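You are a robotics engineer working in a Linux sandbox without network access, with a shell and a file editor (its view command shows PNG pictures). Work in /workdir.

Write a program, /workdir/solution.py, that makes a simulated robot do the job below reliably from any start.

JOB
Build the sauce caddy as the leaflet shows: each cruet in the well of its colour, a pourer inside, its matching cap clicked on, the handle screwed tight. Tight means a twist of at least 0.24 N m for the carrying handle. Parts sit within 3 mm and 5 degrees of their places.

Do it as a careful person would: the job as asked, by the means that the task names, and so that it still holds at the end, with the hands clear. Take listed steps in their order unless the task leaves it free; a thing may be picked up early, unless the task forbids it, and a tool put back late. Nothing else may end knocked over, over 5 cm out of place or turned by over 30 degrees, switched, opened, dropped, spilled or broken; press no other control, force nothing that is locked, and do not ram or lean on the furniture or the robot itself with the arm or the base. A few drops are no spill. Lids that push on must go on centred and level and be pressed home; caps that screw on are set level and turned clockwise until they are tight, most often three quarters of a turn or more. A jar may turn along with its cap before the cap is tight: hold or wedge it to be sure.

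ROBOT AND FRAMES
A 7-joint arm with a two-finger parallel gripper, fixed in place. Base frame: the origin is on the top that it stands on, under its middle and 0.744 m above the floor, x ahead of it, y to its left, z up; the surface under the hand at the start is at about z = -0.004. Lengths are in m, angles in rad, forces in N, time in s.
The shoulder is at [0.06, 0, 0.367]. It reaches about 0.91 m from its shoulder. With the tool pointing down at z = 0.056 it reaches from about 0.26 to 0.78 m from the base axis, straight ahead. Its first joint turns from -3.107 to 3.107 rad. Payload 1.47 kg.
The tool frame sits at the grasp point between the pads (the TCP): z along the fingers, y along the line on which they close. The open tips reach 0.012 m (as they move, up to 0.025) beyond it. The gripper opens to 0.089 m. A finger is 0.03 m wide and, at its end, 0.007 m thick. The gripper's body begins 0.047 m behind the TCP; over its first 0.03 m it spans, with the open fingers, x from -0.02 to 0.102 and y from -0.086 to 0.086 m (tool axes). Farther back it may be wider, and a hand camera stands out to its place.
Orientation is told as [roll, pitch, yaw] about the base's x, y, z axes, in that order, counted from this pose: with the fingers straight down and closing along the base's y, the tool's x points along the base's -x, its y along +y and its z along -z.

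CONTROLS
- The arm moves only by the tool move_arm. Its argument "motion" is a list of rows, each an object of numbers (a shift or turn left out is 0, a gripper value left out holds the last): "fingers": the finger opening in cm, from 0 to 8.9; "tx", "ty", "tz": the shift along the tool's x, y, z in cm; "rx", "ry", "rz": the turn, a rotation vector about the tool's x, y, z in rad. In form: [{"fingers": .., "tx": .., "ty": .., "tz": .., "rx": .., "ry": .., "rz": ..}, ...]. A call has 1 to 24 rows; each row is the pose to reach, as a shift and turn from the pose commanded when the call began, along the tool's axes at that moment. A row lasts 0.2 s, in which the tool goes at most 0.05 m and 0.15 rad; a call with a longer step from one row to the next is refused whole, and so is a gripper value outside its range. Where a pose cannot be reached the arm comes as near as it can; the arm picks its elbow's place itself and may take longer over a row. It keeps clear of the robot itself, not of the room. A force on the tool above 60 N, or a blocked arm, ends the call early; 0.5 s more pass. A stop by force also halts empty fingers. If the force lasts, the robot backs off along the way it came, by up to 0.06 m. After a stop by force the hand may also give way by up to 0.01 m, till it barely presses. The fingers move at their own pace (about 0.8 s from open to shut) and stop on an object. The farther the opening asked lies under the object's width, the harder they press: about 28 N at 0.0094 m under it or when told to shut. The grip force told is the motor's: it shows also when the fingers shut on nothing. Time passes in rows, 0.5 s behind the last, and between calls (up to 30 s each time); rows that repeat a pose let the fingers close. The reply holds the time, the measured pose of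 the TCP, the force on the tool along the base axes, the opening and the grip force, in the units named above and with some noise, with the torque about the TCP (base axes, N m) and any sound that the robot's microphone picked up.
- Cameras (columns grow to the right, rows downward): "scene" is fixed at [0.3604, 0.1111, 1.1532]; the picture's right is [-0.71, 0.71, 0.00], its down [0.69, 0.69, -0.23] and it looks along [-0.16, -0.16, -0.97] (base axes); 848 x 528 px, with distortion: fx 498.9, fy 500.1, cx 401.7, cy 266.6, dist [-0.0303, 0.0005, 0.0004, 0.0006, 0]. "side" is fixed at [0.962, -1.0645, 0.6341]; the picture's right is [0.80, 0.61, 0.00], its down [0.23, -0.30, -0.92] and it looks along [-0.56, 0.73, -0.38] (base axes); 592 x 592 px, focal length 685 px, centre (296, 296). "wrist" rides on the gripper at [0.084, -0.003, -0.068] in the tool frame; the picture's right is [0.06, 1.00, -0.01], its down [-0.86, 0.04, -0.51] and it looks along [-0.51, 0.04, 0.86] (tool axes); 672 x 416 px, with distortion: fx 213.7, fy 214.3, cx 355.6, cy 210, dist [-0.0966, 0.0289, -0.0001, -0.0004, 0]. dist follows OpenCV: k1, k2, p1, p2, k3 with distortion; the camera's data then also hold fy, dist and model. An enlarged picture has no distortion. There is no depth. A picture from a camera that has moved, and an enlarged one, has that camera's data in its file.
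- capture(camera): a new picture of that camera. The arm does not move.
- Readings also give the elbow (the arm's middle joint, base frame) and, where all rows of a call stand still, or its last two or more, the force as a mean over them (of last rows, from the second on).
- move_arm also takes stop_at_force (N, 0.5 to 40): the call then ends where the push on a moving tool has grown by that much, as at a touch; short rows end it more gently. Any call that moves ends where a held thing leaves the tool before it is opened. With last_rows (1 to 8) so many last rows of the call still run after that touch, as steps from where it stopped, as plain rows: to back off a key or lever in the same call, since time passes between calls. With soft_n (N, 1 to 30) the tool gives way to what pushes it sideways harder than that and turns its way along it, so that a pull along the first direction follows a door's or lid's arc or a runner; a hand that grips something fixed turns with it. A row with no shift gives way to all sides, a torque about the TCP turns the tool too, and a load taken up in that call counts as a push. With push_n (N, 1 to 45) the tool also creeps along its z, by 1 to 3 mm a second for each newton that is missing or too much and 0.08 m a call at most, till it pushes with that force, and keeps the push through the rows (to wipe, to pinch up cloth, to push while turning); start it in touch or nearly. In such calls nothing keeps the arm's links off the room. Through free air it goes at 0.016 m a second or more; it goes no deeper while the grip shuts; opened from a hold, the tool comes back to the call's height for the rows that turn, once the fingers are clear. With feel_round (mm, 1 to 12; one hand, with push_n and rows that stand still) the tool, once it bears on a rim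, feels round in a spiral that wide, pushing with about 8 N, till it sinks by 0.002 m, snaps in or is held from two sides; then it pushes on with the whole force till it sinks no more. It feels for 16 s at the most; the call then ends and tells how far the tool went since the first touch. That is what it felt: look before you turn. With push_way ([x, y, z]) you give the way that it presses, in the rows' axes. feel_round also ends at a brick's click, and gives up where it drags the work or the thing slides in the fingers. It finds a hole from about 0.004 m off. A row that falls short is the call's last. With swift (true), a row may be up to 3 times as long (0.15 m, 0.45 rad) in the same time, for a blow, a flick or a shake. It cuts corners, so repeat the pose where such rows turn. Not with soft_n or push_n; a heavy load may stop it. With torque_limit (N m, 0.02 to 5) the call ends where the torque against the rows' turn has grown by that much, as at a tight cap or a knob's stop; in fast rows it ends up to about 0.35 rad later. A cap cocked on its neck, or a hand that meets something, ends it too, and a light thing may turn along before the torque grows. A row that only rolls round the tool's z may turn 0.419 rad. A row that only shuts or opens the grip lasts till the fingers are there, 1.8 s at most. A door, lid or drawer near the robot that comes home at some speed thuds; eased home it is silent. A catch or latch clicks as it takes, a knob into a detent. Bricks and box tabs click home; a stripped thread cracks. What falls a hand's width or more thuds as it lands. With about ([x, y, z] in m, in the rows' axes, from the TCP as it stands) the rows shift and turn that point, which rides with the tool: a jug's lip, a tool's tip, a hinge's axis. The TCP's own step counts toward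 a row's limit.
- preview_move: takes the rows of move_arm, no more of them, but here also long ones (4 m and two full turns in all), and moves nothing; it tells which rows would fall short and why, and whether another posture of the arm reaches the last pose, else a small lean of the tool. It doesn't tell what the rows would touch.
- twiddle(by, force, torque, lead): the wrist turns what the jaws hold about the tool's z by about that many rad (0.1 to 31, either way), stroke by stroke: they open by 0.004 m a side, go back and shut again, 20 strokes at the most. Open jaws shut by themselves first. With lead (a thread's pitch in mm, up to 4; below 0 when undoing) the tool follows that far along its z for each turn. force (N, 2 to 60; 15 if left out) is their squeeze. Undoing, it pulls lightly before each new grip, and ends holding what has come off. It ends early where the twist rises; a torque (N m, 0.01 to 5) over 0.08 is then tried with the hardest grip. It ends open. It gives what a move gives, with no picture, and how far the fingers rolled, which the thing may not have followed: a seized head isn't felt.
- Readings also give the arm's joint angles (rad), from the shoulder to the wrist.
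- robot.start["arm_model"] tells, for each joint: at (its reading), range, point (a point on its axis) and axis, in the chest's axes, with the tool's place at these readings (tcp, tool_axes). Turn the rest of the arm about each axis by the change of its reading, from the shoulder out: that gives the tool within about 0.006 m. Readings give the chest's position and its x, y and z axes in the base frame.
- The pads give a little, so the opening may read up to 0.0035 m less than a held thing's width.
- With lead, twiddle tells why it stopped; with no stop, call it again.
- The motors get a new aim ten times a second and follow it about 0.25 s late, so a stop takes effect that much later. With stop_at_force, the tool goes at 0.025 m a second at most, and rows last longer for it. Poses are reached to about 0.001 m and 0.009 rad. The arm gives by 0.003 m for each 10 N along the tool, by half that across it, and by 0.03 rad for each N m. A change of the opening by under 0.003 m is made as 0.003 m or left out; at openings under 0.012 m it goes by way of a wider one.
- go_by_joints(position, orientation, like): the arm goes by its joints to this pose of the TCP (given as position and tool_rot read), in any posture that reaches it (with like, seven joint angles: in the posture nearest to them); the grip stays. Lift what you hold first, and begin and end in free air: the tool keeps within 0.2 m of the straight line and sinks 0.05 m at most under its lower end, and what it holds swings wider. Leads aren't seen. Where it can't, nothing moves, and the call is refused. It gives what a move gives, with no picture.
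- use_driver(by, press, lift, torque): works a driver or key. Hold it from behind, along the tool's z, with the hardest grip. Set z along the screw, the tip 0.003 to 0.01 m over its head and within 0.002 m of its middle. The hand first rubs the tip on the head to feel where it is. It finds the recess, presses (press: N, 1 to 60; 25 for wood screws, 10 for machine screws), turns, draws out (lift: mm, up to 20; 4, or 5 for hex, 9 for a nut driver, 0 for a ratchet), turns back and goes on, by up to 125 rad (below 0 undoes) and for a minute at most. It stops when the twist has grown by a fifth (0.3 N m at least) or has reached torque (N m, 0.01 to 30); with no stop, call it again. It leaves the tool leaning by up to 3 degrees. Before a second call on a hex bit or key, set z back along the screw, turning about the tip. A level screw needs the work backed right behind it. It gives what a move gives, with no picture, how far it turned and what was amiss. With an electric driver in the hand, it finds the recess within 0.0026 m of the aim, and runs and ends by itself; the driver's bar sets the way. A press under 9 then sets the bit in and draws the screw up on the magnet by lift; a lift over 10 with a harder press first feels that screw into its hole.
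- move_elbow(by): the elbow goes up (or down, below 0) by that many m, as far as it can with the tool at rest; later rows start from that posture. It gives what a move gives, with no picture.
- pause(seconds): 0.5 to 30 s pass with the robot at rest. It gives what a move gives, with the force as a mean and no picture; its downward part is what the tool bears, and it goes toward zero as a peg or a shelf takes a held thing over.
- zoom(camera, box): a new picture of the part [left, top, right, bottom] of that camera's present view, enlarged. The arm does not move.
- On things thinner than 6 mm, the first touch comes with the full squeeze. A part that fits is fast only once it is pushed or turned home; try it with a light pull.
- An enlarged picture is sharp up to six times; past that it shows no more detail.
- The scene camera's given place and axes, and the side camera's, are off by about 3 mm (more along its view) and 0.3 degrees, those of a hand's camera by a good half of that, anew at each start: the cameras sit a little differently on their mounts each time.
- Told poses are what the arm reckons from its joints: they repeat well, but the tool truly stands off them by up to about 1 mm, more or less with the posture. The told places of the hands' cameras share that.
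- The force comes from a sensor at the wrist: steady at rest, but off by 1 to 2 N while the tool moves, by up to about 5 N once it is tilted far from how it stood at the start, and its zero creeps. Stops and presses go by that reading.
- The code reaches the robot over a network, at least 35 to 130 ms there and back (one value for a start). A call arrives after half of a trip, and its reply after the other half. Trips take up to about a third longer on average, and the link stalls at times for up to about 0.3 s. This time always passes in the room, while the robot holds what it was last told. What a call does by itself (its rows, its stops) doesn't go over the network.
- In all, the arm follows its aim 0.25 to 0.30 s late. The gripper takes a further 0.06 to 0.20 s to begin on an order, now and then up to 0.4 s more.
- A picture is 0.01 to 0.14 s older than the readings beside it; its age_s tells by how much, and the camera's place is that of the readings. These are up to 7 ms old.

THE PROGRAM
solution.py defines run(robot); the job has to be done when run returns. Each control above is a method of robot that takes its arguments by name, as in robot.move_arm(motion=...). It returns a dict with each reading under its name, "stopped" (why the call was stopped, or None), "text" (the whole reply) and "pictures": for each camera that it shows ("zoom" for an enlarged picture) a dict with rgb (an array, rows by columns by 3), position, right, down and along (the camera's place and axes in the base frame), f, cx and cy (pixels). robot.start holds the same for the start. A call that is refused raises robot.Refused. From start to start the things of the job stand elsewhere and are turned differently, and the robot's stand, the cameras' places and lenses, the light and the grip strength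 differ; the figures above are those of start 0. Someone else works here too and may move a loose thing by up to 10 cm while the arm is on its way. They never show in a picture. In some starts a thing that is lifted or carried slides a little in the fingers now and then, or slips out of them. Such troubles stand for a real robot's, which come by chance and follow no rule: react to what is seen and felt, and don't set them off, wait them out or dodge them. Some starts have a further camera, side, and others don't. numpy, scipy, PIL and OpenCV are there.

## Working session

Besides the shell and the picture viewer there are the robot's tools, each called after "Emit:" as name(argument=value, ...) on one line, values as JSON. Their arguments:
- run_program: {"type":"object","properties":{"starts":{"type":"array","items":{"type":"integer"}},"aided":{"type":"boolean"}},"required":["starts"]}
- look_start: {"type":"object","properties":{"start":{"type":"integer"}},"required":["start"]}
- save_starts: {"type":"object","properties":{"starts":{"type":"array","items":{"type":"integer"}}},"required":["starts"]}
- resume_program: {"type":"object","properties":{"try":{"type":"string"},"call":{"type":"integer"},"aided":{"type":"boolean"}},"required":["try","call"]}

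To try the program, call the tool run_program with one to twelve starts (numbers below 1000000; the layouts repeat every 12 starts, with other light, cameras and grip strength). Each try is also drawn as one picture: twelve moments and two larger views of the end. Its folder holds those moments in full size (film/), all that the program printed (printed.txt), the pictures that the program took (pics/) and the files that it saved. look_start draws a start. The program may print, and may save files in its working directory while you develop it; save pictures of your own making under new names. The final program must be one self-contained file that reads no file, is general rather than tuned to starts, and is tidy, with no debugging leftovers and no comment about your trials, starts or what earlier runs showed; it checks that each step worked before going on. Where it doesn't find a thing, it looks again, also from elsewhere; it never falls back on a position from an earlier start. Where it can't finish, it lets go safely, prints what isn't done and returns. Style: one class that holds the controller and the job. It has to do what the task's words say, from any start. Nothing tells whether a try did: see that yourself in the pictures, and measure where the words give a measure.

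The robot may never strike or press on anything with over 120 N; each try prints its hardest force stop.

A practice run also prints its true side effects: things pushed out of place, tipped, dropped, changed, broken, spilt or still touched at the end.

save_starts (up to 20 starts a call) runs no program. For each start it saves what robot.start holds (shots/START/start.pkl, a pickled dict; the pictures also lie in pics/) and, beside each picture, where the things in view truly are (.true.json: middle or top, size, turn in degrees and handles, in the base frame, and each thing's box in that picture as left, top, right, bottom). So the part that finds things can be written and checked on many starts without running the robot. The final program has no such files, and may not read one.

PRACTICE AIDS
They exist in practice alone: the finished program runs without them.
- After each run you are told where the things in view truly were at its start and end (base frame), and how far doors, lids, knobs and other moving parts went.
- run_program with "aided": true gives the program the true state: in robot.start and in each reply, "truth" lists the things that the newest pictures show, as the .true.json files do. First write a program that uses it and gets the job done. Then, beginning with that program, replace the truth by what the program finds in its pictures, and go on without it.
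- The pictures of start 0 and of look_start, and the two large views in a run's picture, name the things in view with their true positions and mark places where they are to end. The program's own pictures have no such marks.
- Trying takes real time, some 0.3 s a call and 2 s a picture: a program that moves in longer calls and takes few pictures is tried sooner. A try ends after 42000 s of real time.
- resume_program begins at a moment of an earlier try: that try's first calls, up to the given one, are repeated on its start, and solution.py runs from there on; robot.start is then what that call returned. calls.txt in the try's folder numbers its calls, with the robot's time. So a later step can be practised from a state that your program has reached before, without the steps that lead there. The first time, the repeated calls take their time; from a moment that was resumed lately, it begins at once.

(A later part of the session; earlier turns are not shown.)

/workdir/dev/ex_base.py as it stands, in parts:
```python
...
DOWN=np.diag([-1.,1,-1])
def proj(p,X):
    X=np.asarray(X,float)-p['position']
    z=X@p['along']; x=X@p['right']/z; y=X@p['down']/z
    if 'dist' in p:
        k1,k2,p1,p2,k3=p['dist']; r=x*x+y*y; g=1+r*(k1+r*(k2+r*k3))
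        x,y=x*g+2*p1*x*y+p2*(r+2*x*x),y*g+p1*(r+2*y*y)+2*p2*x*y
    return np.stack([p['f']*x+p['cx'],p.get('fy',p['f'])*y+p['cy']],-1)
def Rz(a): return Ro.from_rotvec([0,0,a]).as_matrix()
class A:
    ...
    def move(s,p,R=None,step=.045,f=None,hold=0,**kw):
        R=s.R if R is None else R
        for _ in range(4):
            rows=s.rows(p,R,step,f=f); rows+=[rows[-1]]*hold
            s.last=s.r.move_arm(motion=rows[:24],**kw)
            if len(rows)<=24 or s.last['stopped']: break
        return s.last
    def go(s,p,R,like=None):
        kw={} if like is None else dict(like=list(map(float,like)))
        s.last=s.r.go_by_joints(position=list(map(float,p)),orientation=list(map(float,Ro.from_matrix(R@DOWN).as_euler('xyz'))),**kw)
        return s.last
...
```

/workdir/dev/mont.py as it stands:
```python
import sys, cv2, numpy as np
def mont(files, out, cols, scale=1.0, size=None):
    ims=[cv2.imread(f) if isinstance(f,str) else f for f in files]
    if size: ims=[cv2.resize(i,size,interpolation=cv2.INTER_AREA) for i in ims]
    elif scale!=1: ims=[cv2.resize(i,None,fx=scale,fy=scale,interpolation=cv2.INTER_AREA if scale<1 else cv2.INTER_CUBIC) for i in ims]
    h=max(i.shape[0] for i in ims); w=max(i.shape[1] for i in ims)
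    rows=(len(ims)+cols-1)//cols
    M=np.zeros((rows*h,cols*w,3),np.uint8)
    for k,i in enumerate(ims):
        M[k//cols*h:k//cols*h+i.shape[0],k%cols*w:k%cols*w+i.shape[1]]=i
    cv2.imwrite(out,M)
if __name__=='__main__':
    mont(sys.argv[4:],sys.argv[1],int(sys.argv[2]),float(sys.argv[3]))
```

Emit:
run_program(starts=[1], aided=true)

```text
start 1: the program ran to its end; ended at 22 s after 38 calls; force stops 0; side effects: caddy base is still touched; picture: runs/006_start1/film.png
truly, at the start (base frame, m): round caddy base middle [0.363, 0.091, 0.032], turned -50.0 degrees; steel sleeve middle [0.495, -0.138, 0.007], turned -134.0 degrees; five-ring guard middle [0.621, -0.059, 0.001], turned -60.0 degrees; white cruet middle [0.321, 0.263, 0.034], turned 177.0 degrees; pourer middle [0.56, 0.109, 0.008], turned -112.0 degrees; black cruet middle [0.245, 0.322, 0.034], turned -141.0 degrees; pourer middle [0.389, -0.217, 0.008], turned 71.0 degrees; yellow cruet middle [0.041, 0.329, 0.034], turned -116.0 degrees; pourer middle [0.162, 0.481, 0.008], turned 76.0 degrees; red cruet middle [0.248, -0.118, 0.034], turned 139.0 degrees; pourer middle [0.128, 0.388, 0.008], turned 47.0 degrees; green cruet middle [0.234, 0.189, 0.034], turned -74.0 degrees; pourer middle [0.385, 0.261, 0.008], turned -135.0 degrees; carrying handle middle [0.523, -0.346, 0.01], turned 122.0 degrees; white cruet cap middle [0.456, 0.208, 0.01], turned 5.0 degrees; black cruet cap middle [0.32, -0.1, 0.01], turned -34.0 degrees
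truly, at the end (base frame, m): round caddy base middle [0.363, 0.092, 0.032], turned -50.0 degrees; steel sleeve middle [0.495, -0.138, 0.007], turned -134.0 degrees; five-ring guard middle [0.621, -0.059, 0.001], turned -60.0 degrees; white cruet middle [0.321, 0.263, 0.034], turned 177.0 degrees; pourer middle [0.56, 0.109, 0.008], turned -112.0 degrees; black cruet middle [0.245, 0.322, 0.034], turned -141.0 degrees; pourer middle [0.389, -0.217, 0.008], turned 71.0 degrees; yellow cruet middle [0.041, 0.329, 0.034], turned -116.0 degrees; pourer middle [0.162, 0.481, 0.008], turned 76.0 degrees; red cruet middle [0.248, -0.118, 0.034], turned 139.0 degrees; pourer middle [0.128, 0.388, 0.008], turned 47.0 degrees; green cruet middle [0.234, 0.189, 0.034], turned -74.0 degrees; pourer middle [0.385, 0.261, 0.008], turned -135.0 degrees; carrying handle middle [0.523, -0.346, 0.01], turned 122.0 degrees; white cruet cap middle [0.456, 0.208, 0.01], turned 5.0 degrees; black cruet cap middle [0.32, -0.1, 0.01], turned -34.0 degrees
s at the shoulder); short by 0
-90 3.14 0.15 would fall short: row 4, 5, 6, 7, 8, 9, 10, 11, 12, 13, 14, 15 (row 4: the arm would meet the robot's body; short by 0.016 m and 0
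-90 3.14 0.25 would fall short: row 9, 10, 11, 12, 13, 14, 15 (row 9: the arm would meet the robot's body; short by 0.009 m and 0.0 rad; no clea
-90 1.57 0.03 would fall short: row 2, 3, 4, 5, 6, 7, 8, 9, 10, 11, 12, 13, 14, 15 (row 2: the arm would meet the robot's body; short by 0.072 m and 0.0 rad; no clear posture reaches the last pose from here)
-90 1.57 0.07 would fall short: row 2, 3, 4, 5, 6, 7, 8, 9, 10, 11, 12, 13, 14, 15 (row 2: the arm would meet the robot's body; short by 0.033 m
-90 1.57 0.15 would fall short: row 8, 9, 10, 11, 12, 13, 14, 15 (row 8: the arm would meet the robot's body; short by 0.012 m and 0.0 rad; no c
-90 1.57 0.25 would fall short: row 9, 10, 11, 12, 13, 14, 15 (row 9: the arm would meet the robot's body; short by 0.012 m and 0.0 rad; no clea
60 3.14 0.03 would fall short: row 2, 3, 4, 5, 6, 7, 8, 9, 10, 11, 12, 13, 14, 15 (row 2: joint 2 at its end (1 is at the shoulder); short by 0.06 m and 0.0 rad; no clear posture reaches the last pose from here; it does with the tool turned by [-0.262, -0.454, 0.0] rad about the base axes)
60 3.14 0.07 would fall short: row 2, 3, 4, 5, 6, 7, 8, 9, 10, 11, 12, 13, 14, 15 (row 2: joint 2 at its end (1 is at the shoulder); short by 0
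60 3.14 0.15 would fall short: row 3, 4, 5, 6, 7, 8, 9, 10, 11, 12, 13, 14, 15 (row 3: the arm would meet the robot's body; short by 0.045 m an
60 3.14 0.25 would fall short: row 4, 5, 6, 7, 8, 9, 10, 11, 12, 13, 14, 15 (row 4: the arm would meet the robot's body; short by 0.02 m and 0.
60 1.57 0.03 would fall short: row 1, 2, 3, 4, 5, 6, 7, 8, 9, 10, 11, 12, 13, 14, 15 (row 1: the arm would meet the robot's body; short by 0.035 m and 0.052 rad; no clear posture reaches the last pose from here; it does with the tool turned by [-0.506, -0.14, 0.0] rad about the base axes)
60 1.57 0.07 would fall short: row 1, 2, 3, 4, 5, 6, 7, 8, 9, 10, 11, 12, 13, 14, 15 (row 1: the arm would meet the robot's body; short by 0.03
60 1.57 0.15 would fall short: row 1, 2, 3, 4, 5, 6, 7, 8, 9, 10, 11, 12, 13, 14, 15 (row 1: the arm would meet the robot's body; short by 0.03
60 1.57 0.25 would fall short: row 1, 2, 4, 5, 6, 7, 8, 9, 10, 11, 12, 13, 14, 15 (row 1: the arm would meet the robot's body; short by 0.035 m
dict_keys(['stopped', 'text', 'would fall short', 'truth', 'pictures']) 21.130117893218994
```

```bash
cd /workdir; d=$(ls -d runs/* | tail -1); head -c 7000 $d/printed.txt; python3 dev/mont.py /tmp/a.png 3 1 $d/pics/*zoom*.png
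```

```text
m 5.5 [0.4194, -0.2006, 0.3492] [3.14, 0.002, 2.342] [0.024, 1.203, -0.34, 1.941, -1.62, 2.824, 0.822] None [] 2.7
time_s: 5.5
position: [0.4194, -0.2006, 0.3492]
tool_rot: [3.14, 0.002, 2.342]
contact_force: [5.8, 0.9, 1.4]
moment: [0.11, -0.89, 0.0]
grip_width: 0.0888
finger_force: 0.0
joint angles: [0.024, 1.203, -0.34, 1.941, -1.62, 2.824, 0.822]
elbow: [0.352, -0.0101, 0.4262]
joints allow a turn about the tool's z of: [0.0, -1.92]
chest position: [0.0, 0.0001, 0.3671]
chest axes: [[1.0, 0.0, 0.0], [0.0, 1.0, 0.0], [0.0, 0.0, 1.0]]
m 6.9 [0.421, -0.1995, 0.3513] [-3.142, -0.002, 1.873] [0.054, 1.204, -0.365, 1.95, -1.609, 2.801, 0.344] None [] 3.6
elbow 8.1 [0.421, -0.1994, 0.351] [3.142, -0.002, 1.876] [-0.052, 1.171, -0.264, 1.953, -1.696, 2.896, 0.332] None [] 4.5
time_s: 8.1
position: [0.421, -0.1994, 0.351]
tool_rot: [3.142, -0.002, 1.876]
contact_force: [5.2, 0.9, 2.0]
moment: [0.12, -0.81, -0.01]
grip_width: 0.0888
finger_force: 0.0
joint angles: [-0.052, 1
f 10.1 [0.421, -0.1994, 0.3508] [-3.141, -0.002, 1.876] [-0.051, 1.173, -0.264, 1.951, -1.696, 2.896, 0.332] None [] 5.4
f 12.3 [0.421, -0.1994, 0.3508] [-3.141, -0.002, 1.876] [-0.051, 1.173, -0.264, 1.951, -1.696, 2.896, 0.332] None [] 6.8
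f 14.4 [0.421, -0.1994, 0.3508] [-3.141, -0.002, 1.876] [-0.051, 1.173, -0.264, 1.951, -1.696, 2.896, 0.332] None [] 8.5
m 17.8 [0.4207, -0.1993, 0.3511] [3.142, 0.0, 0.295] [0.079, 1.215, -0.389, 1.946, -1.587, 2.779, -1.23] None [] 10.7
m 19.4 [0.3921, -0.1089, 0.2841] [3.136, 0.003, 0.162] [0.271, 1.395, -0.321, 1.887, -1.197, 2.808, -1.227] stopped in row 5: the arm was blocked (hand on something outside); the commanded pose is now the measured one [] 12.3
0 3.14 0.03 would fall short: row 2, 3, 4, 5, 6, 7, 8, 9, 10, 11, 12, 13, 14, 15 (row 2: joint 2 at its end (1 is at the shoulder); short by 0.06 m and 0.0 rad; no clear posture reaches the last pose from here; it does with the tool turned by [-0.524, 0.0, 0.0] rad about the base axes)
0 3.14 0.07 would fall short: row 2, 3, 4, 5, 6, 7, 8, 9, 10, 11, 12, 13, 14, 15 (row 2: joint 2 at its end (1 is at the shoulder); short by 0
0 3.14 0.15 would fall short: row 7, 8, 9, 10, 11, 12, 13, 14, 15 (row 7: the arm would meet the robot's body; short by 0.005 m and 0.0 rad; n
0 3.14 0.25 would fall short: row 7, 8, 9, 10, 11, 12, 13, 14, 15 (row 7: the arm would meet the robot's body; short by 0.006 m and 0.0 rad; n
0 1.57 0.03 would fall short: row 1, 2, 3, 4, 5, 6, 7, 8, 9, 10, 11, 12, 13, 14, 15 (row 1: the arm would meet the robot's body; short by 0.007 m and 0.087 rad; no clear posture reaches the last pose from here; it does with the tool turned by [-0.367, 0.367, 0.0] rad about the base axes)
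0 1.57 0.07 would fall short: row 1, 2, 3, 4, 5, 6, 7, 8, 9, 10, 11, 12, 13, 14, 15 (row 1: the arm would meet the robot's body; short by 0.00
0 1.57 0.15 would fall short: row 1, 2, 3, 12, 13, 14, 15 (row 1: the arm would meet the robot's body; short by 0.007 m and 0.087 rad; no clea
0 1.57 0.25 would fall short: row 1, 2, 13, 14, 15 (row 1: the arm would meet the robot's body; short by 0.007 m and 0.087 rad; no clear postu
-90 3.14 0.03 would fall short: row 2, 3, 4, 5, 6, 7, 8, 9, 10, 11, 12, 13, 14, 15 (row 2: joint 2 at its end (1 is at the shoulder); short by 0.06 m and 0.0 rad; no clear posture reaches the last pose from here)
-90 3.14 0.07 would fall short: row 2, 3, 4, 5, 6, 7, 8, 9, 10, 11, 12, 13, 14, 15 (row 2: joint 2 at its end (1 is at the shoulder); short by 0
-90 3.14 0.15 would fall short: row 4, 5, 6, 7, 8, 9, 10, 11, 12, 13, 14, 15 (row 4: the arm would meet the robot's body; short by 0.016 m and 0
-90 3.14 0.25 would fall short: row 9, 10, 11, 12, 13, 14, 15 (row 9: the arm would meet the robot's body; short by 0.009 m and 0.0 rad; no clea
-90 1.57 0.03 would fall short: row 2, 3, 4, 5, 6, 7, 8, 9, 10, 11, 12, 13, 14, 15 (row 2: the arm would meet the robot's body; short by 0.072 m and 0.0 rad; no clear posture reaches the last pose from here)
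-90 1.57 0.07 would fall short: row 2, 3, 4, 5, 6, 7, 8, 9, 10, 11, 12, 13, 14, 15 (row 2: the arm would meet the robot's body; short by 0.033 m
-90 1.57 0.15 would fall short: row 8, 9, 10, 11, 12, 13, 14, 15 (row 8: the arm would meet the robot's body; short by 0.012 m and 0.0 rad; no c
-90 1.57 0.25 would fall short: row 9, 10, 11, 12, 13, 14, 15 (row 9: the arm would meet the robot's body; short by 0.012 m and 0.0 rad; no clea
60 3.14 0.03 would fall short: row 2, 3, 4, 5, 6, 7, 8, 9, 10, 11, 12, 13, 14, 15 (row 2: joint 2 at its end (1 is at the shoulder); short by 0.06 m and 0.0 rad; no clear posture reaches the last pose from here; it does with the tool turned by [-0.262, -0.454, 0.0] rad about the base axes)
60 3.14 0.07 would fall short: row 2, 3, 4, 5, 6, 7, 8, 9, 10, 11, 12, 13, 14, 15 (row 2: joint 2 at its end (1 is at the shoulder); short by 0
60 3.14 0.15 would fall short: row 3, 4, 5, 6, 7, 8, 9, 10, 11, 12, 13, 14, 15 (row 3: the arm would meet the robot's body; short by 0.045 m an
60 3.14 0.25 would fall short: row 4, 5, 6, 7, 8, 9, 10, 11, 12, 13, 14, 15 (row 4: the arm would meet the robot's body; short by 0.02 m and 0.
60 1.57 0.03 would fall short: row 1, 2, 3, 4, 5, 6, 7, 8, 9, 10, 11, 12, 13, 14, 15 (row 1: the arm would meet the robot's body; short by 0.035 m and 0.052 rad; no clear posture reaches the last pose from here; it does with the tool turned by [-0.506, -0.14, 0.0] rad about the base axes)
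60 1.57 0.07 would fall short: row 1, 2, 3, 4, 5, 6, 7, 8, 9, 10, 11, 12, 13, 14, 15 (row 1: the arm would meet the robot's body; short by 0.03
60 1.57 0.15 would fall short: row 1, 2, 3, 4, 5, 6, 7, 8, 9, 10, 11, 12, 13, 14, 15 (row 1: the arm would meet the robot's body; short by 0.03
60 1.57 0.25 would fall short: row 1, 2, 4, 5, 6, 7, 8, 9, 10, 11, 12, 13, 14, 15 (row 1: the arm would meet the robot's body; short by 0.035 m
dict_keys(['stopped', 'text', 'would fall short', 'truth', 'pictures']) 21.130117893218994
```

View /tmp/a.png

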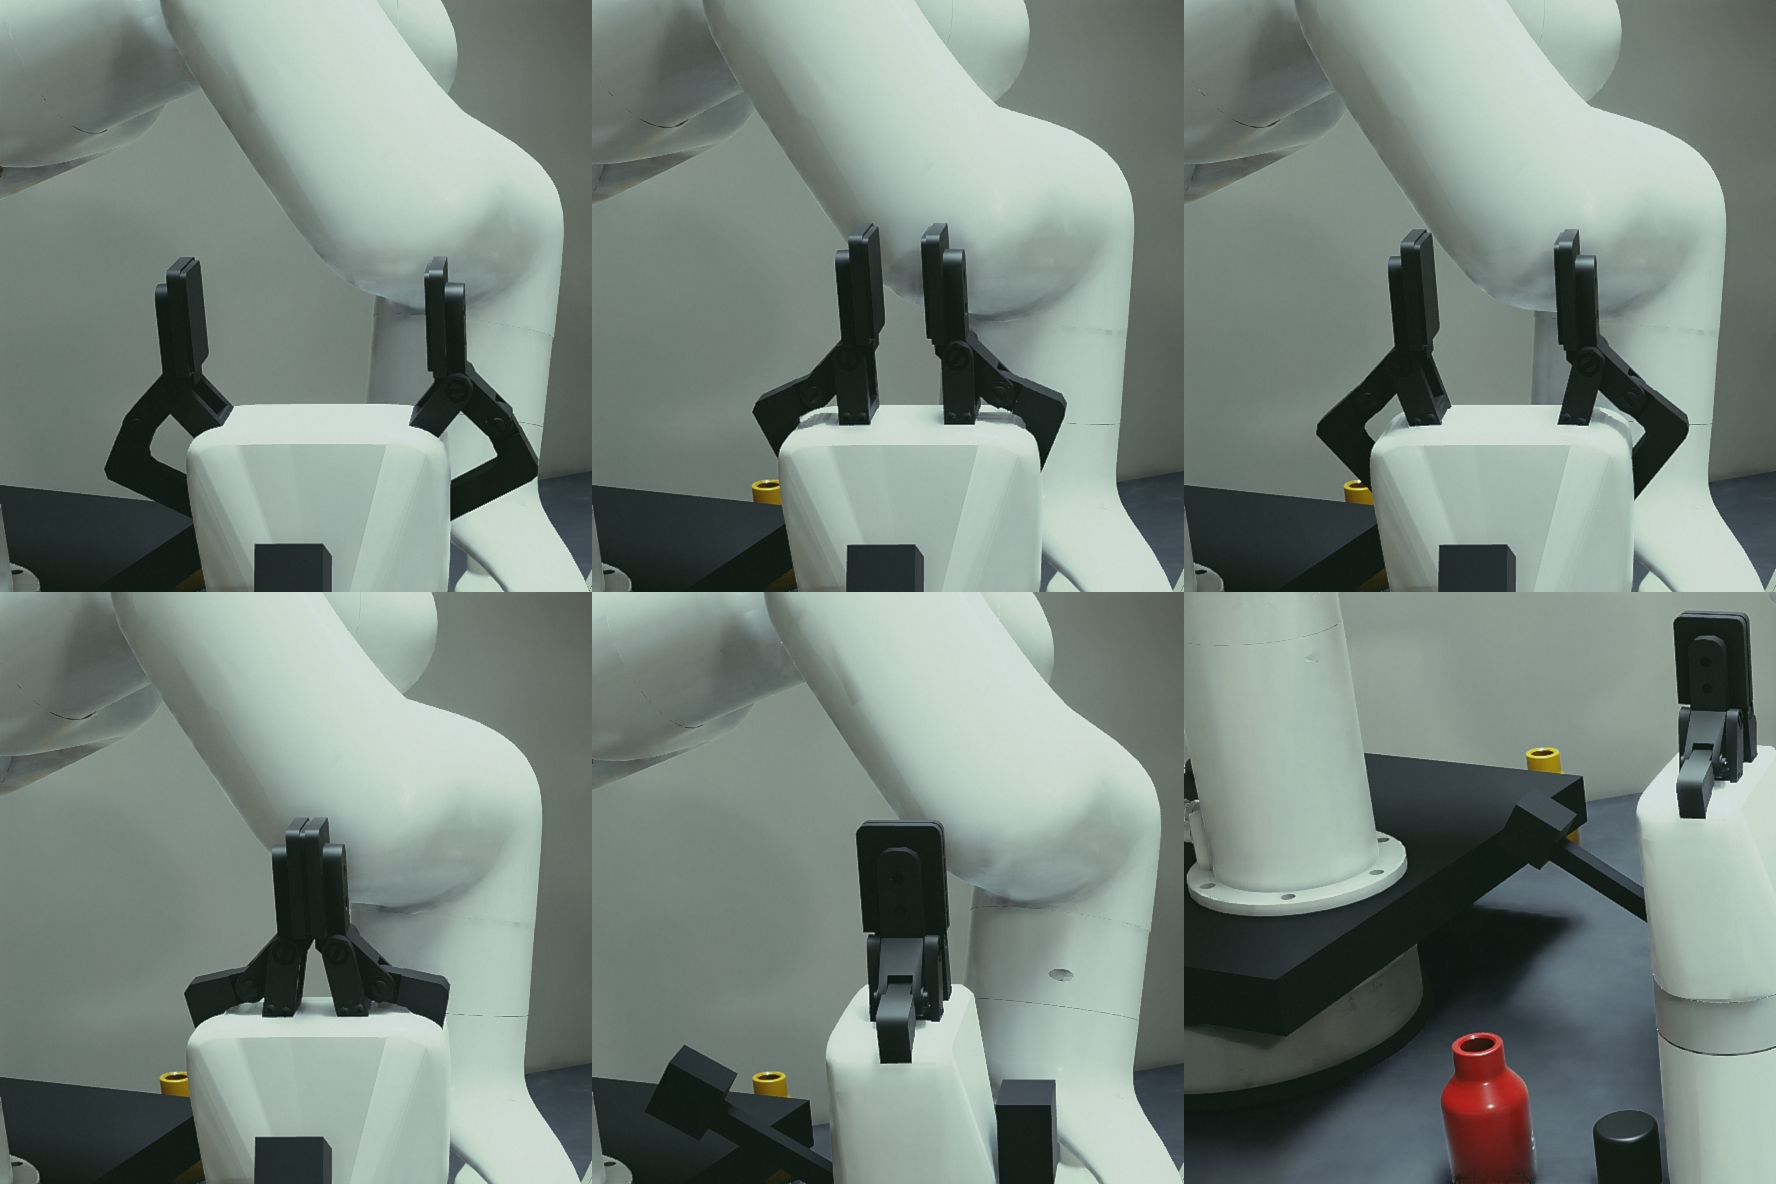

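```bash
cd /workdir; cat >> dev/ex_base.py <<'E'
def D(a): return Rz(a)@DOWN
LOG=open('log.txt','w')
def log(*a): print(*a,file=LOG,flush=True)
E
cat dev/ex_base.py - > solution.py <<'E'
import re
def run(robot):
    a=A(robot)
    def say(m): log(m,a.last['time_s'],a.last['position'],a.last['tool_rot'],a.last['joint angles'],a.last['stopped'],round(time.time()-t,1))
    t=time.time()
    a.move([.38,.05,.3],D(-1.5)); say('m')
    a.move([.38,.05,.3],D(-3)); say('m')
    a.last=robot.move_elbow(by=.3); say('elbow')
    a.last=robot.move_elbow(by=.3); say('elbow')
    try: a.go([.38,.05,.3],D(-3),like=[.15,-.3,0,2.5,0,1,0]); say('go')
    except robot.Refused as e: log(e)
    for p in ([.2,-.3,.25],[.55,-.3,.2],[.2,.3,.2],[.26,0,.2],[.36,0,.2]):
        a.move(p,D(np.pi)); say('m')
    for azd in (0,-45,-90,45,70):
      az=np.radians(azd)
      for rel in (np.pi,np.pi/2,-np.pi/2):
        out=[]
        for z in (.02,.08,.16,.25):
          rs=[.3,.26,.24,.22,.2,.19,.18,.17,.16,.15,.14,.13,.12,.11,.10]
          rows=[a.rows([.06+.3*np.cos(az),.3*np.sin(az),.2],D(az+q),n=1)[0] for q in (np.pi,rel)]+[a.rows([.06+r*np.cos(az),r*np.sin(az),z],D(az+rel),n=1)[0] for r in rs]
          r=robot.preview_move(motion=rows)
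          m=re.search(r'\(row (\d+): ([^;]*)',r['text'])
          out.append((z,rs[int(m[1])-3],m[2][-12:] if 'meet' in m[2] else m[2][:8]) if m else (z,r['text'][:40]))
        log(azd,round(rel,2),out)
E
```

```text
(no output)
```

Emit:
run_program(starts=[1], aided=true)

```text
start 1: the program ran to its end; ended at 28 s after 70 calls; force stops 0; side effects: none; picture: runs/007_start1/film.png
truly, at the start (base frame, m): round caddy base middle [0.363, 0.091, 0.032], turned -50.0 degrees; steel sleeve middle [0.495, -0.138, 0.007], turned -134.0 degrees; five-ring guard middle [0.621, -0.059, 0.001], turned -60.0 degrees; white cruet middle [0.321, 0.263, 0.034], turned 177.0 degrees; pourer middle [0.56, 0.109, 0.008], turned -112.0 degrees; black cruet middle [0.245, 0.322, 0.034], turned -141.0 degrees; pourer middle [0.389, -0.217, 0.008], turned 71.0 degrees; yellow cruet middle [0.041, 0.329, 0.034], turned -116.0 degrees; pourer middle [0.162, 0.481, 0.008], turned 76.0 degrees; red cruet middle [0.248, -0.118, 0.034], turned 139.0 degrees; pourer middle [0.128, 0.388, 0.008], turned 47.0 degrees; green cruet middle [0.234, 0.189, 0.034], turned -74.0 degrees; pourer middle [0.385, 0.261, 0.008], turned -135.0 degrees; carrying handle middle [0.523, -0.346, 0.01], turned 122.0 degrees; white cruet cap middle [0.456, 0.208, 0.01], turned 5.0 degrees; black cruet cap middle [0.32, -0.1, 0.01], turned -34.0 degrees
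truly, at the end (base frame, m): round caddy base middle [0.363, 0.091, 0.032], turned -50.0 degrees; steel sleeve middle [0.495, -0.138, 0.007], turned -134.0 degrees; five-ring guard middle [0.621, -0.059, 0.001], turned -60.0 degrees; white cruet middle [0.321, 0.263, 0.034], turned 177.0 degrees; pourer middle [0.56, 0.109, 0.008], turned -112.0 degrees; black cruet middle [0.245, 0.322, 0.034], turned -141.0 degrees; pourer middle [0.389, -0.217, 0.008], turned 71.0 degrees; yellow cruet middle [0.041, 0.329, 0.034], turned -116.0 degrees; pourer middle [0.162, 0.481, 0.008], turned 76.0 degrees; red cruet middle [0.248, -0.118, 0.034], turned 139.0 degrees; pourer middle [0.128, 0.388, 0.008], turned 47.0 degrees; green cruet middle [0.234, 0.189, 0.034], turned -74.0 degrees; pourer middle [0.385, 0.261, 0.008], turned -135.0 degrees; carrying handle middle [0.523, -0.346, 0.01], turned 122.0 degrees; white cruet cap middle [0.456, 0.208, 0.01], turned 5.0 degrees; black cruet cap middle [0.32, -0.1, 0.01], turned -34.0 degrees
```

```bash
cd /workdir; d=$(ls -d runs/* | tail -1); cat $d/log.txt
```

```text
m 2.8 [0.3797, 0.0498, 0.2994] [0.004, 0.0, -1.503] [0.955, -0.641, -0.716, 2.555, -0.449, 1.136, -1.094] None 1.3
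m 5.7 [0.3801, 0.0503, 0.301] [0.0, -0.002, -2.997] [0.644, -0.525, -0.445, 2.56, -0.248, 1.079, 0.227] None 2.5
elbow 6.8 [0.3803, 0.0504, 0.301] [0.0, -0.004, -2.993] [0.438, -0.489, -0.26, 2.564, -0.138, 1.059, 0.129] None 3.3
elbow 7.7 [0.3803, 0.0503, 0.3011] [0.0, -0.004, -2.993] [0.44, -0.489, -0.262, 2.564, -0.14, 1.059, 0.129] None 3.7
go 8.9 [0.38, 0.0495, 0.2998] [0.0, -0.003, -3.004] [0.148, -0.471, 0.005, 2.569, 0.003, 1.047, 0.012] None 4.2
m 11.5 [0.2012, -0.3004, 0.2492] [0.002, 0.005, -3.138] [-0.339, -0.508, -0.782, 2.625, -0.436, 0.935, -0.787] None 5.4
m 13.7 [0.5503, -0.2997, 0.1994] [0.0, -0.005, -3.14] [-0.054, 0.569, -0.583, 1.745, 0.372, 0.944, -0.787] None 6.7
m 18.3 [0.2016, 0.3003, 0.2008] [-0.002, 0.006, 3.141] [0.862, -0.258, 0.281, 2.707, 0.105, 0.684, 1.054] None 8.7
m 20.4 [0.2583, -0.0001, 0.1993] [-0.007, 0.0, -3.14] [0.23, -0.935, -0.332, 3.112, -0.316, 0.963, 0.211] None 10.0
m 21.7 [0.3619, -0.0, 0.1996] [0.002, 0.0, -3.142] [0.391, -0.386, -0.424, 2.796, -0.239, 0.712, 0.178] None 10.7
0 3.14 [(0.02, 0.13, "robot's body"), (0.08, 0.15, 'joint 4 '), (0.16, 0.15, 'joint 2,'), (0.25, 0.12, "robot's body")]
0 1.57 [(0.02, 0.16, "robot's body"), (0.08, 0.16, 'joint 4 '), (0.16, 0.15, 'joint 2,'), (0.25, 0.14, "robot's body")]
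0 -1.57 [(0.02, 0.16, "robot's body"), (0.08, 0.16, "robot's body"), (0.16, 0.15, 'joint 2,'), (0.25, 0.14, "robot's body")]
-45 3.14 [(0.02, 0.17, "robot's body"), (0.08, 0.16, 'joint 4 '), (0.16, 0.16, 'joint 4 '), (0.25, 0.12, "robot's body")]
-45 1.57 [(0.02, 0.2, "robot's body"), (0.08, 0.18, "robot's body"), (0.16, 0.16, 'joint 4 '), (0.25, 0.14, "robot's body")]
-45 -1.57 [(0.02, 0.2, "robot's body"), (0.08, 0.17, "robot's body"), (0.16, 0.16, 'joint 4 '), (0.25, 0.14, "robot's body")]
-90 3.14 [(0.02, 0.18, "robot's body"), (0.08, 0.16, 'joint 4 '), (0.16, 0.2, "robot's body"), (0.25, 0.13, "robot's body")]
-90 1.57 [(0.02, 0.2, "robot's body"), (0.08, 0.18, "robot's body"), (0.16, 0.2, "robot's body"), (0.25, 0.14, "robot's body")]
-90 -1.57 [(0.02, 0.2, "robot's body"), (0.08, 0.18, "robot's body"), (0.16, 0.19, "robot's body"), (0.25, 0.14, "robot's body")]
45 3.14 [(0.02, 0.2, "robot's body"), (0.08, 0.17, "robot's body"), (0.16, 0.15, 'joint 2,'), (0.25, 0.12, "robot's body")]
45 1.57 [(0.02, 0.2, "robot's body"), (0.08, 0.17, "robot's body"), (0.16, 0.15, 'joint 2,'), (0.25, 0.14, "robot's body")]
45 -1.57 [(0.02, 0.2, "robot's body"), (0.08, 0.17, "robot's body"), (0.16, 0.15, 'joint 2,'), (0.25, 0.14, "robot's body")]
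70 3.14 [(0.02, 0.26, "robot's body"), (0.08, 0.22, "robot's body"), (0.16, 0.15, 'joint 2,'), (0.25, 0.12, "robot's body")]
70 1.57 [(0.02, 0.3, "robot's body"), (0.08, 0.26, "robot's body"), (0.16, 0.15, 'joint 2,'), (0.25, 0.14, "robot's body")]
70 -1.57 [(0.02, 0.3, "robot's body"), (0.08, 0.26, "robot's body"), (0.16, 0.15, 'joint 2,'), (0.25, 0.14, "robot's body")]
```

```bash
cd /workdir; cat > dev/ex2.py <<'E'
def wrap(a): return (a+np.pi)%(2*np.pi)-np.pi
def pose(p,yaw,lean=0):
    T=np.eye(4); T[:3,:3]=D(yaw)@Ro.from_rotvec([0,lean,0]).as_matrix(); T[:3,3]=p; return T
def azi(p): return np.arctan2(p[1],p[0]-.06)
class B:
    def __init__(s,robot):
        s.r=robot; s.last=robot.start; s.aim=s.T; w=robot.start['pictures']['wrist']; s.w=w
        C=np.eye(4); C[:3]=np.c_[w['right'],w['down'],w['along'],w['position']]; s.mount=np.linalg.inv(s.T)@C; s.n=0
    @property
    def T(s):
        T=np.eye(4); T[:3,:3]=Ro.from_euler('xyz',s.last['tool_rot']).as_matrix()@DOWN; T[:3,3]=s.last['position']; return T
    def polar(s,T):
        yaw=np.arctan2(-T[0,1],T[1,1]); lean=np.arctan2(T[2,0],-T[2,2]); a=azi(T[:3,3])
        return np.array([a,np.hypot(T[0,3]-.06,T[1,3]),T[2,3],wrap(a+np.pi-yaw),lean])
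    def unpolar(s,q): return pose([.06+q[1]*np.cos(q[0]),q[1]*np.sin(q[0]),q[2]],q[0]+np.pi-q[3],q[4])
    def run(s,Ts,f=None,**kw):
        for i in range(0,len(Ts),24):
            I=np.linalg.inv(s.aim); rows=[]
            for T in Ts[i:i+24]:
                E=I@T; rows.append(dict(zip(('tx','ty','tz','rx','ry','rz'),map(float,np.r_[E[:3,3]*100,Ro.from_matrix(E[:3,:3]).as_rotvec()]))))
                if f is not None: rows[-1]['fingers']=f*100
            s.last=s.r.move_arm(motion=rows,**kw); s.aim=T
            if s.last['stopped']: log('STOP',s.last['stopped']); s.aim=s.T; break
    def to(s,T,**kw):
        a,b=s.polar(s.aim),s.polar(T); d=b-a
        n=int(max(np.linalg.norm([d[0]*max(a[1],b[1]),d[1],d[2]])/.045,np.hypot(d[0]-d[3],d[4])/.135))+1
        s.run([s.unpolar(a+d*k/n) for k in range(1,n+1)],**kw)
    def err(s,T): return np.round(np.r_[(s.T-T)[:3,3]*1000,Ro.from_matrix(s.T[:3,:3]@T[:3,:3].T).as_rotvec()*1000],1)
    def zoomc(s,c,f,tag):
        w=dict(s.w,position=np.zeros(3),right=np.eye(3)[0],down=np.eye(3)[1],along=np.eye(3)[2])
        u,v=proj(w,c); z=min(6,max(1.05,f/w['f'])); h,W=w['rgb'].shape[:2]
        u=np.clip(u,W/z/2,W-W/z/2); v=np.clip(v,h/z/2,h-h/z/2)
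        p=s.r.zoom(camera='wrist',box=[float(u-W/z/2),float(v-h/z/2),float(u+W/z/2),float(v+h/z/2)])['pictures']['zoom']
        DATA.append(dict(p,tag=tag,tool=s.T,gap=s.last['grip_width'],rgb=cv2.imencode('.png',p['rgb'])[1]))
    def zoom(s,X,f,tag): s.zoomc((np.linalg.inv(s.T@s.mount)@np.r_[X,1])[:3],f,tag)
DATA=[]
import pickle
E
cat dev/ex_base.py dev/ex2.py - > solution.py <<'E'
def run(robot):
    a=B(robot); tr=robot.start['truth']; t0=time.time()
    base=[t for t in tr if t['name'].startswith('round')][0]; c=np.array(base['centre']); az=azi(c)
    q=a.polar(a.aim); q[2]=.35; q[3]=np.sign(a.last['joint angles'][6])*min(abs(q[3]),3); a.to(a.unpolar(q))
    T=a.unpolar([az,.4,.35,0,0]); a.to(T)
    a.last=robot.go_by_joints(position=list(T[:3,3]),orientation=[0,0,float(wrap(az+np.pi))],like=[az,-.2,0,2.3,0,1.1,0]); a.aim=T
    log(a.last['joint angles'],a.err(T))
    for d,tw in ((-.55,1),(-.55,-1),(0,-1),(0,1),(.55,1),(.55,-1)):
        T=a.unpolar([az+d,.4,.35,tw*np.pi/2,0]); a.to(T); log(a.err(T))
        for u in (-.42,.42): a.zoomc([u,-.19,1],500,'survey')
    for z,tw,lean in ((.2,-2.2,0),(.13,-1,0),(.16,0,.4),(.16,0,-.4),(.2,1,0),(.13,2.2,0)):
        T=pose([c[0],c[1],.04],az+np.pi-tw,lean); T[:3,3]-=T[:3,2]*(z-.04); a.to(T); log('cal',a.err(T))
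        a.zoom([c[0],c[1],.02],420,'cal')
    a.to(pose([c[0],c[1],.2],az+np.pi))
    done=set()
    for t in tr:
        n=t['name']; p=np.array(t['centre']); r=np.hypot(p[0]-.06,p[1])
        if n in done or r<.2 or n.startswith(('round','green','yellow')) or np.linalg.norm(p-c)>.36: continue
        done.add(n)
        for tw in (0,1.5):
            T=pose([p[0],p[1],.2 if tw else .15],azi(p)+np.pi-tw); a.to(T); log(n,a.err(T))
            if not tw and len(done)<4:
                a.last=robot.pause(seconds=1); log(' pause',a.err(T))
                for k in range(3):
                    a.run([T@np.linalg.inv(a.T)@a.aim]); log(' corr',a.err(T))
            a.zoom(p,450 if 'guard' in n else 900,n)
    pickle.dump((tr,DATA),open('data.pkl','wb')); log(time.time()-t0,a.last['time_s'])
E
```

```text
(no output)
```

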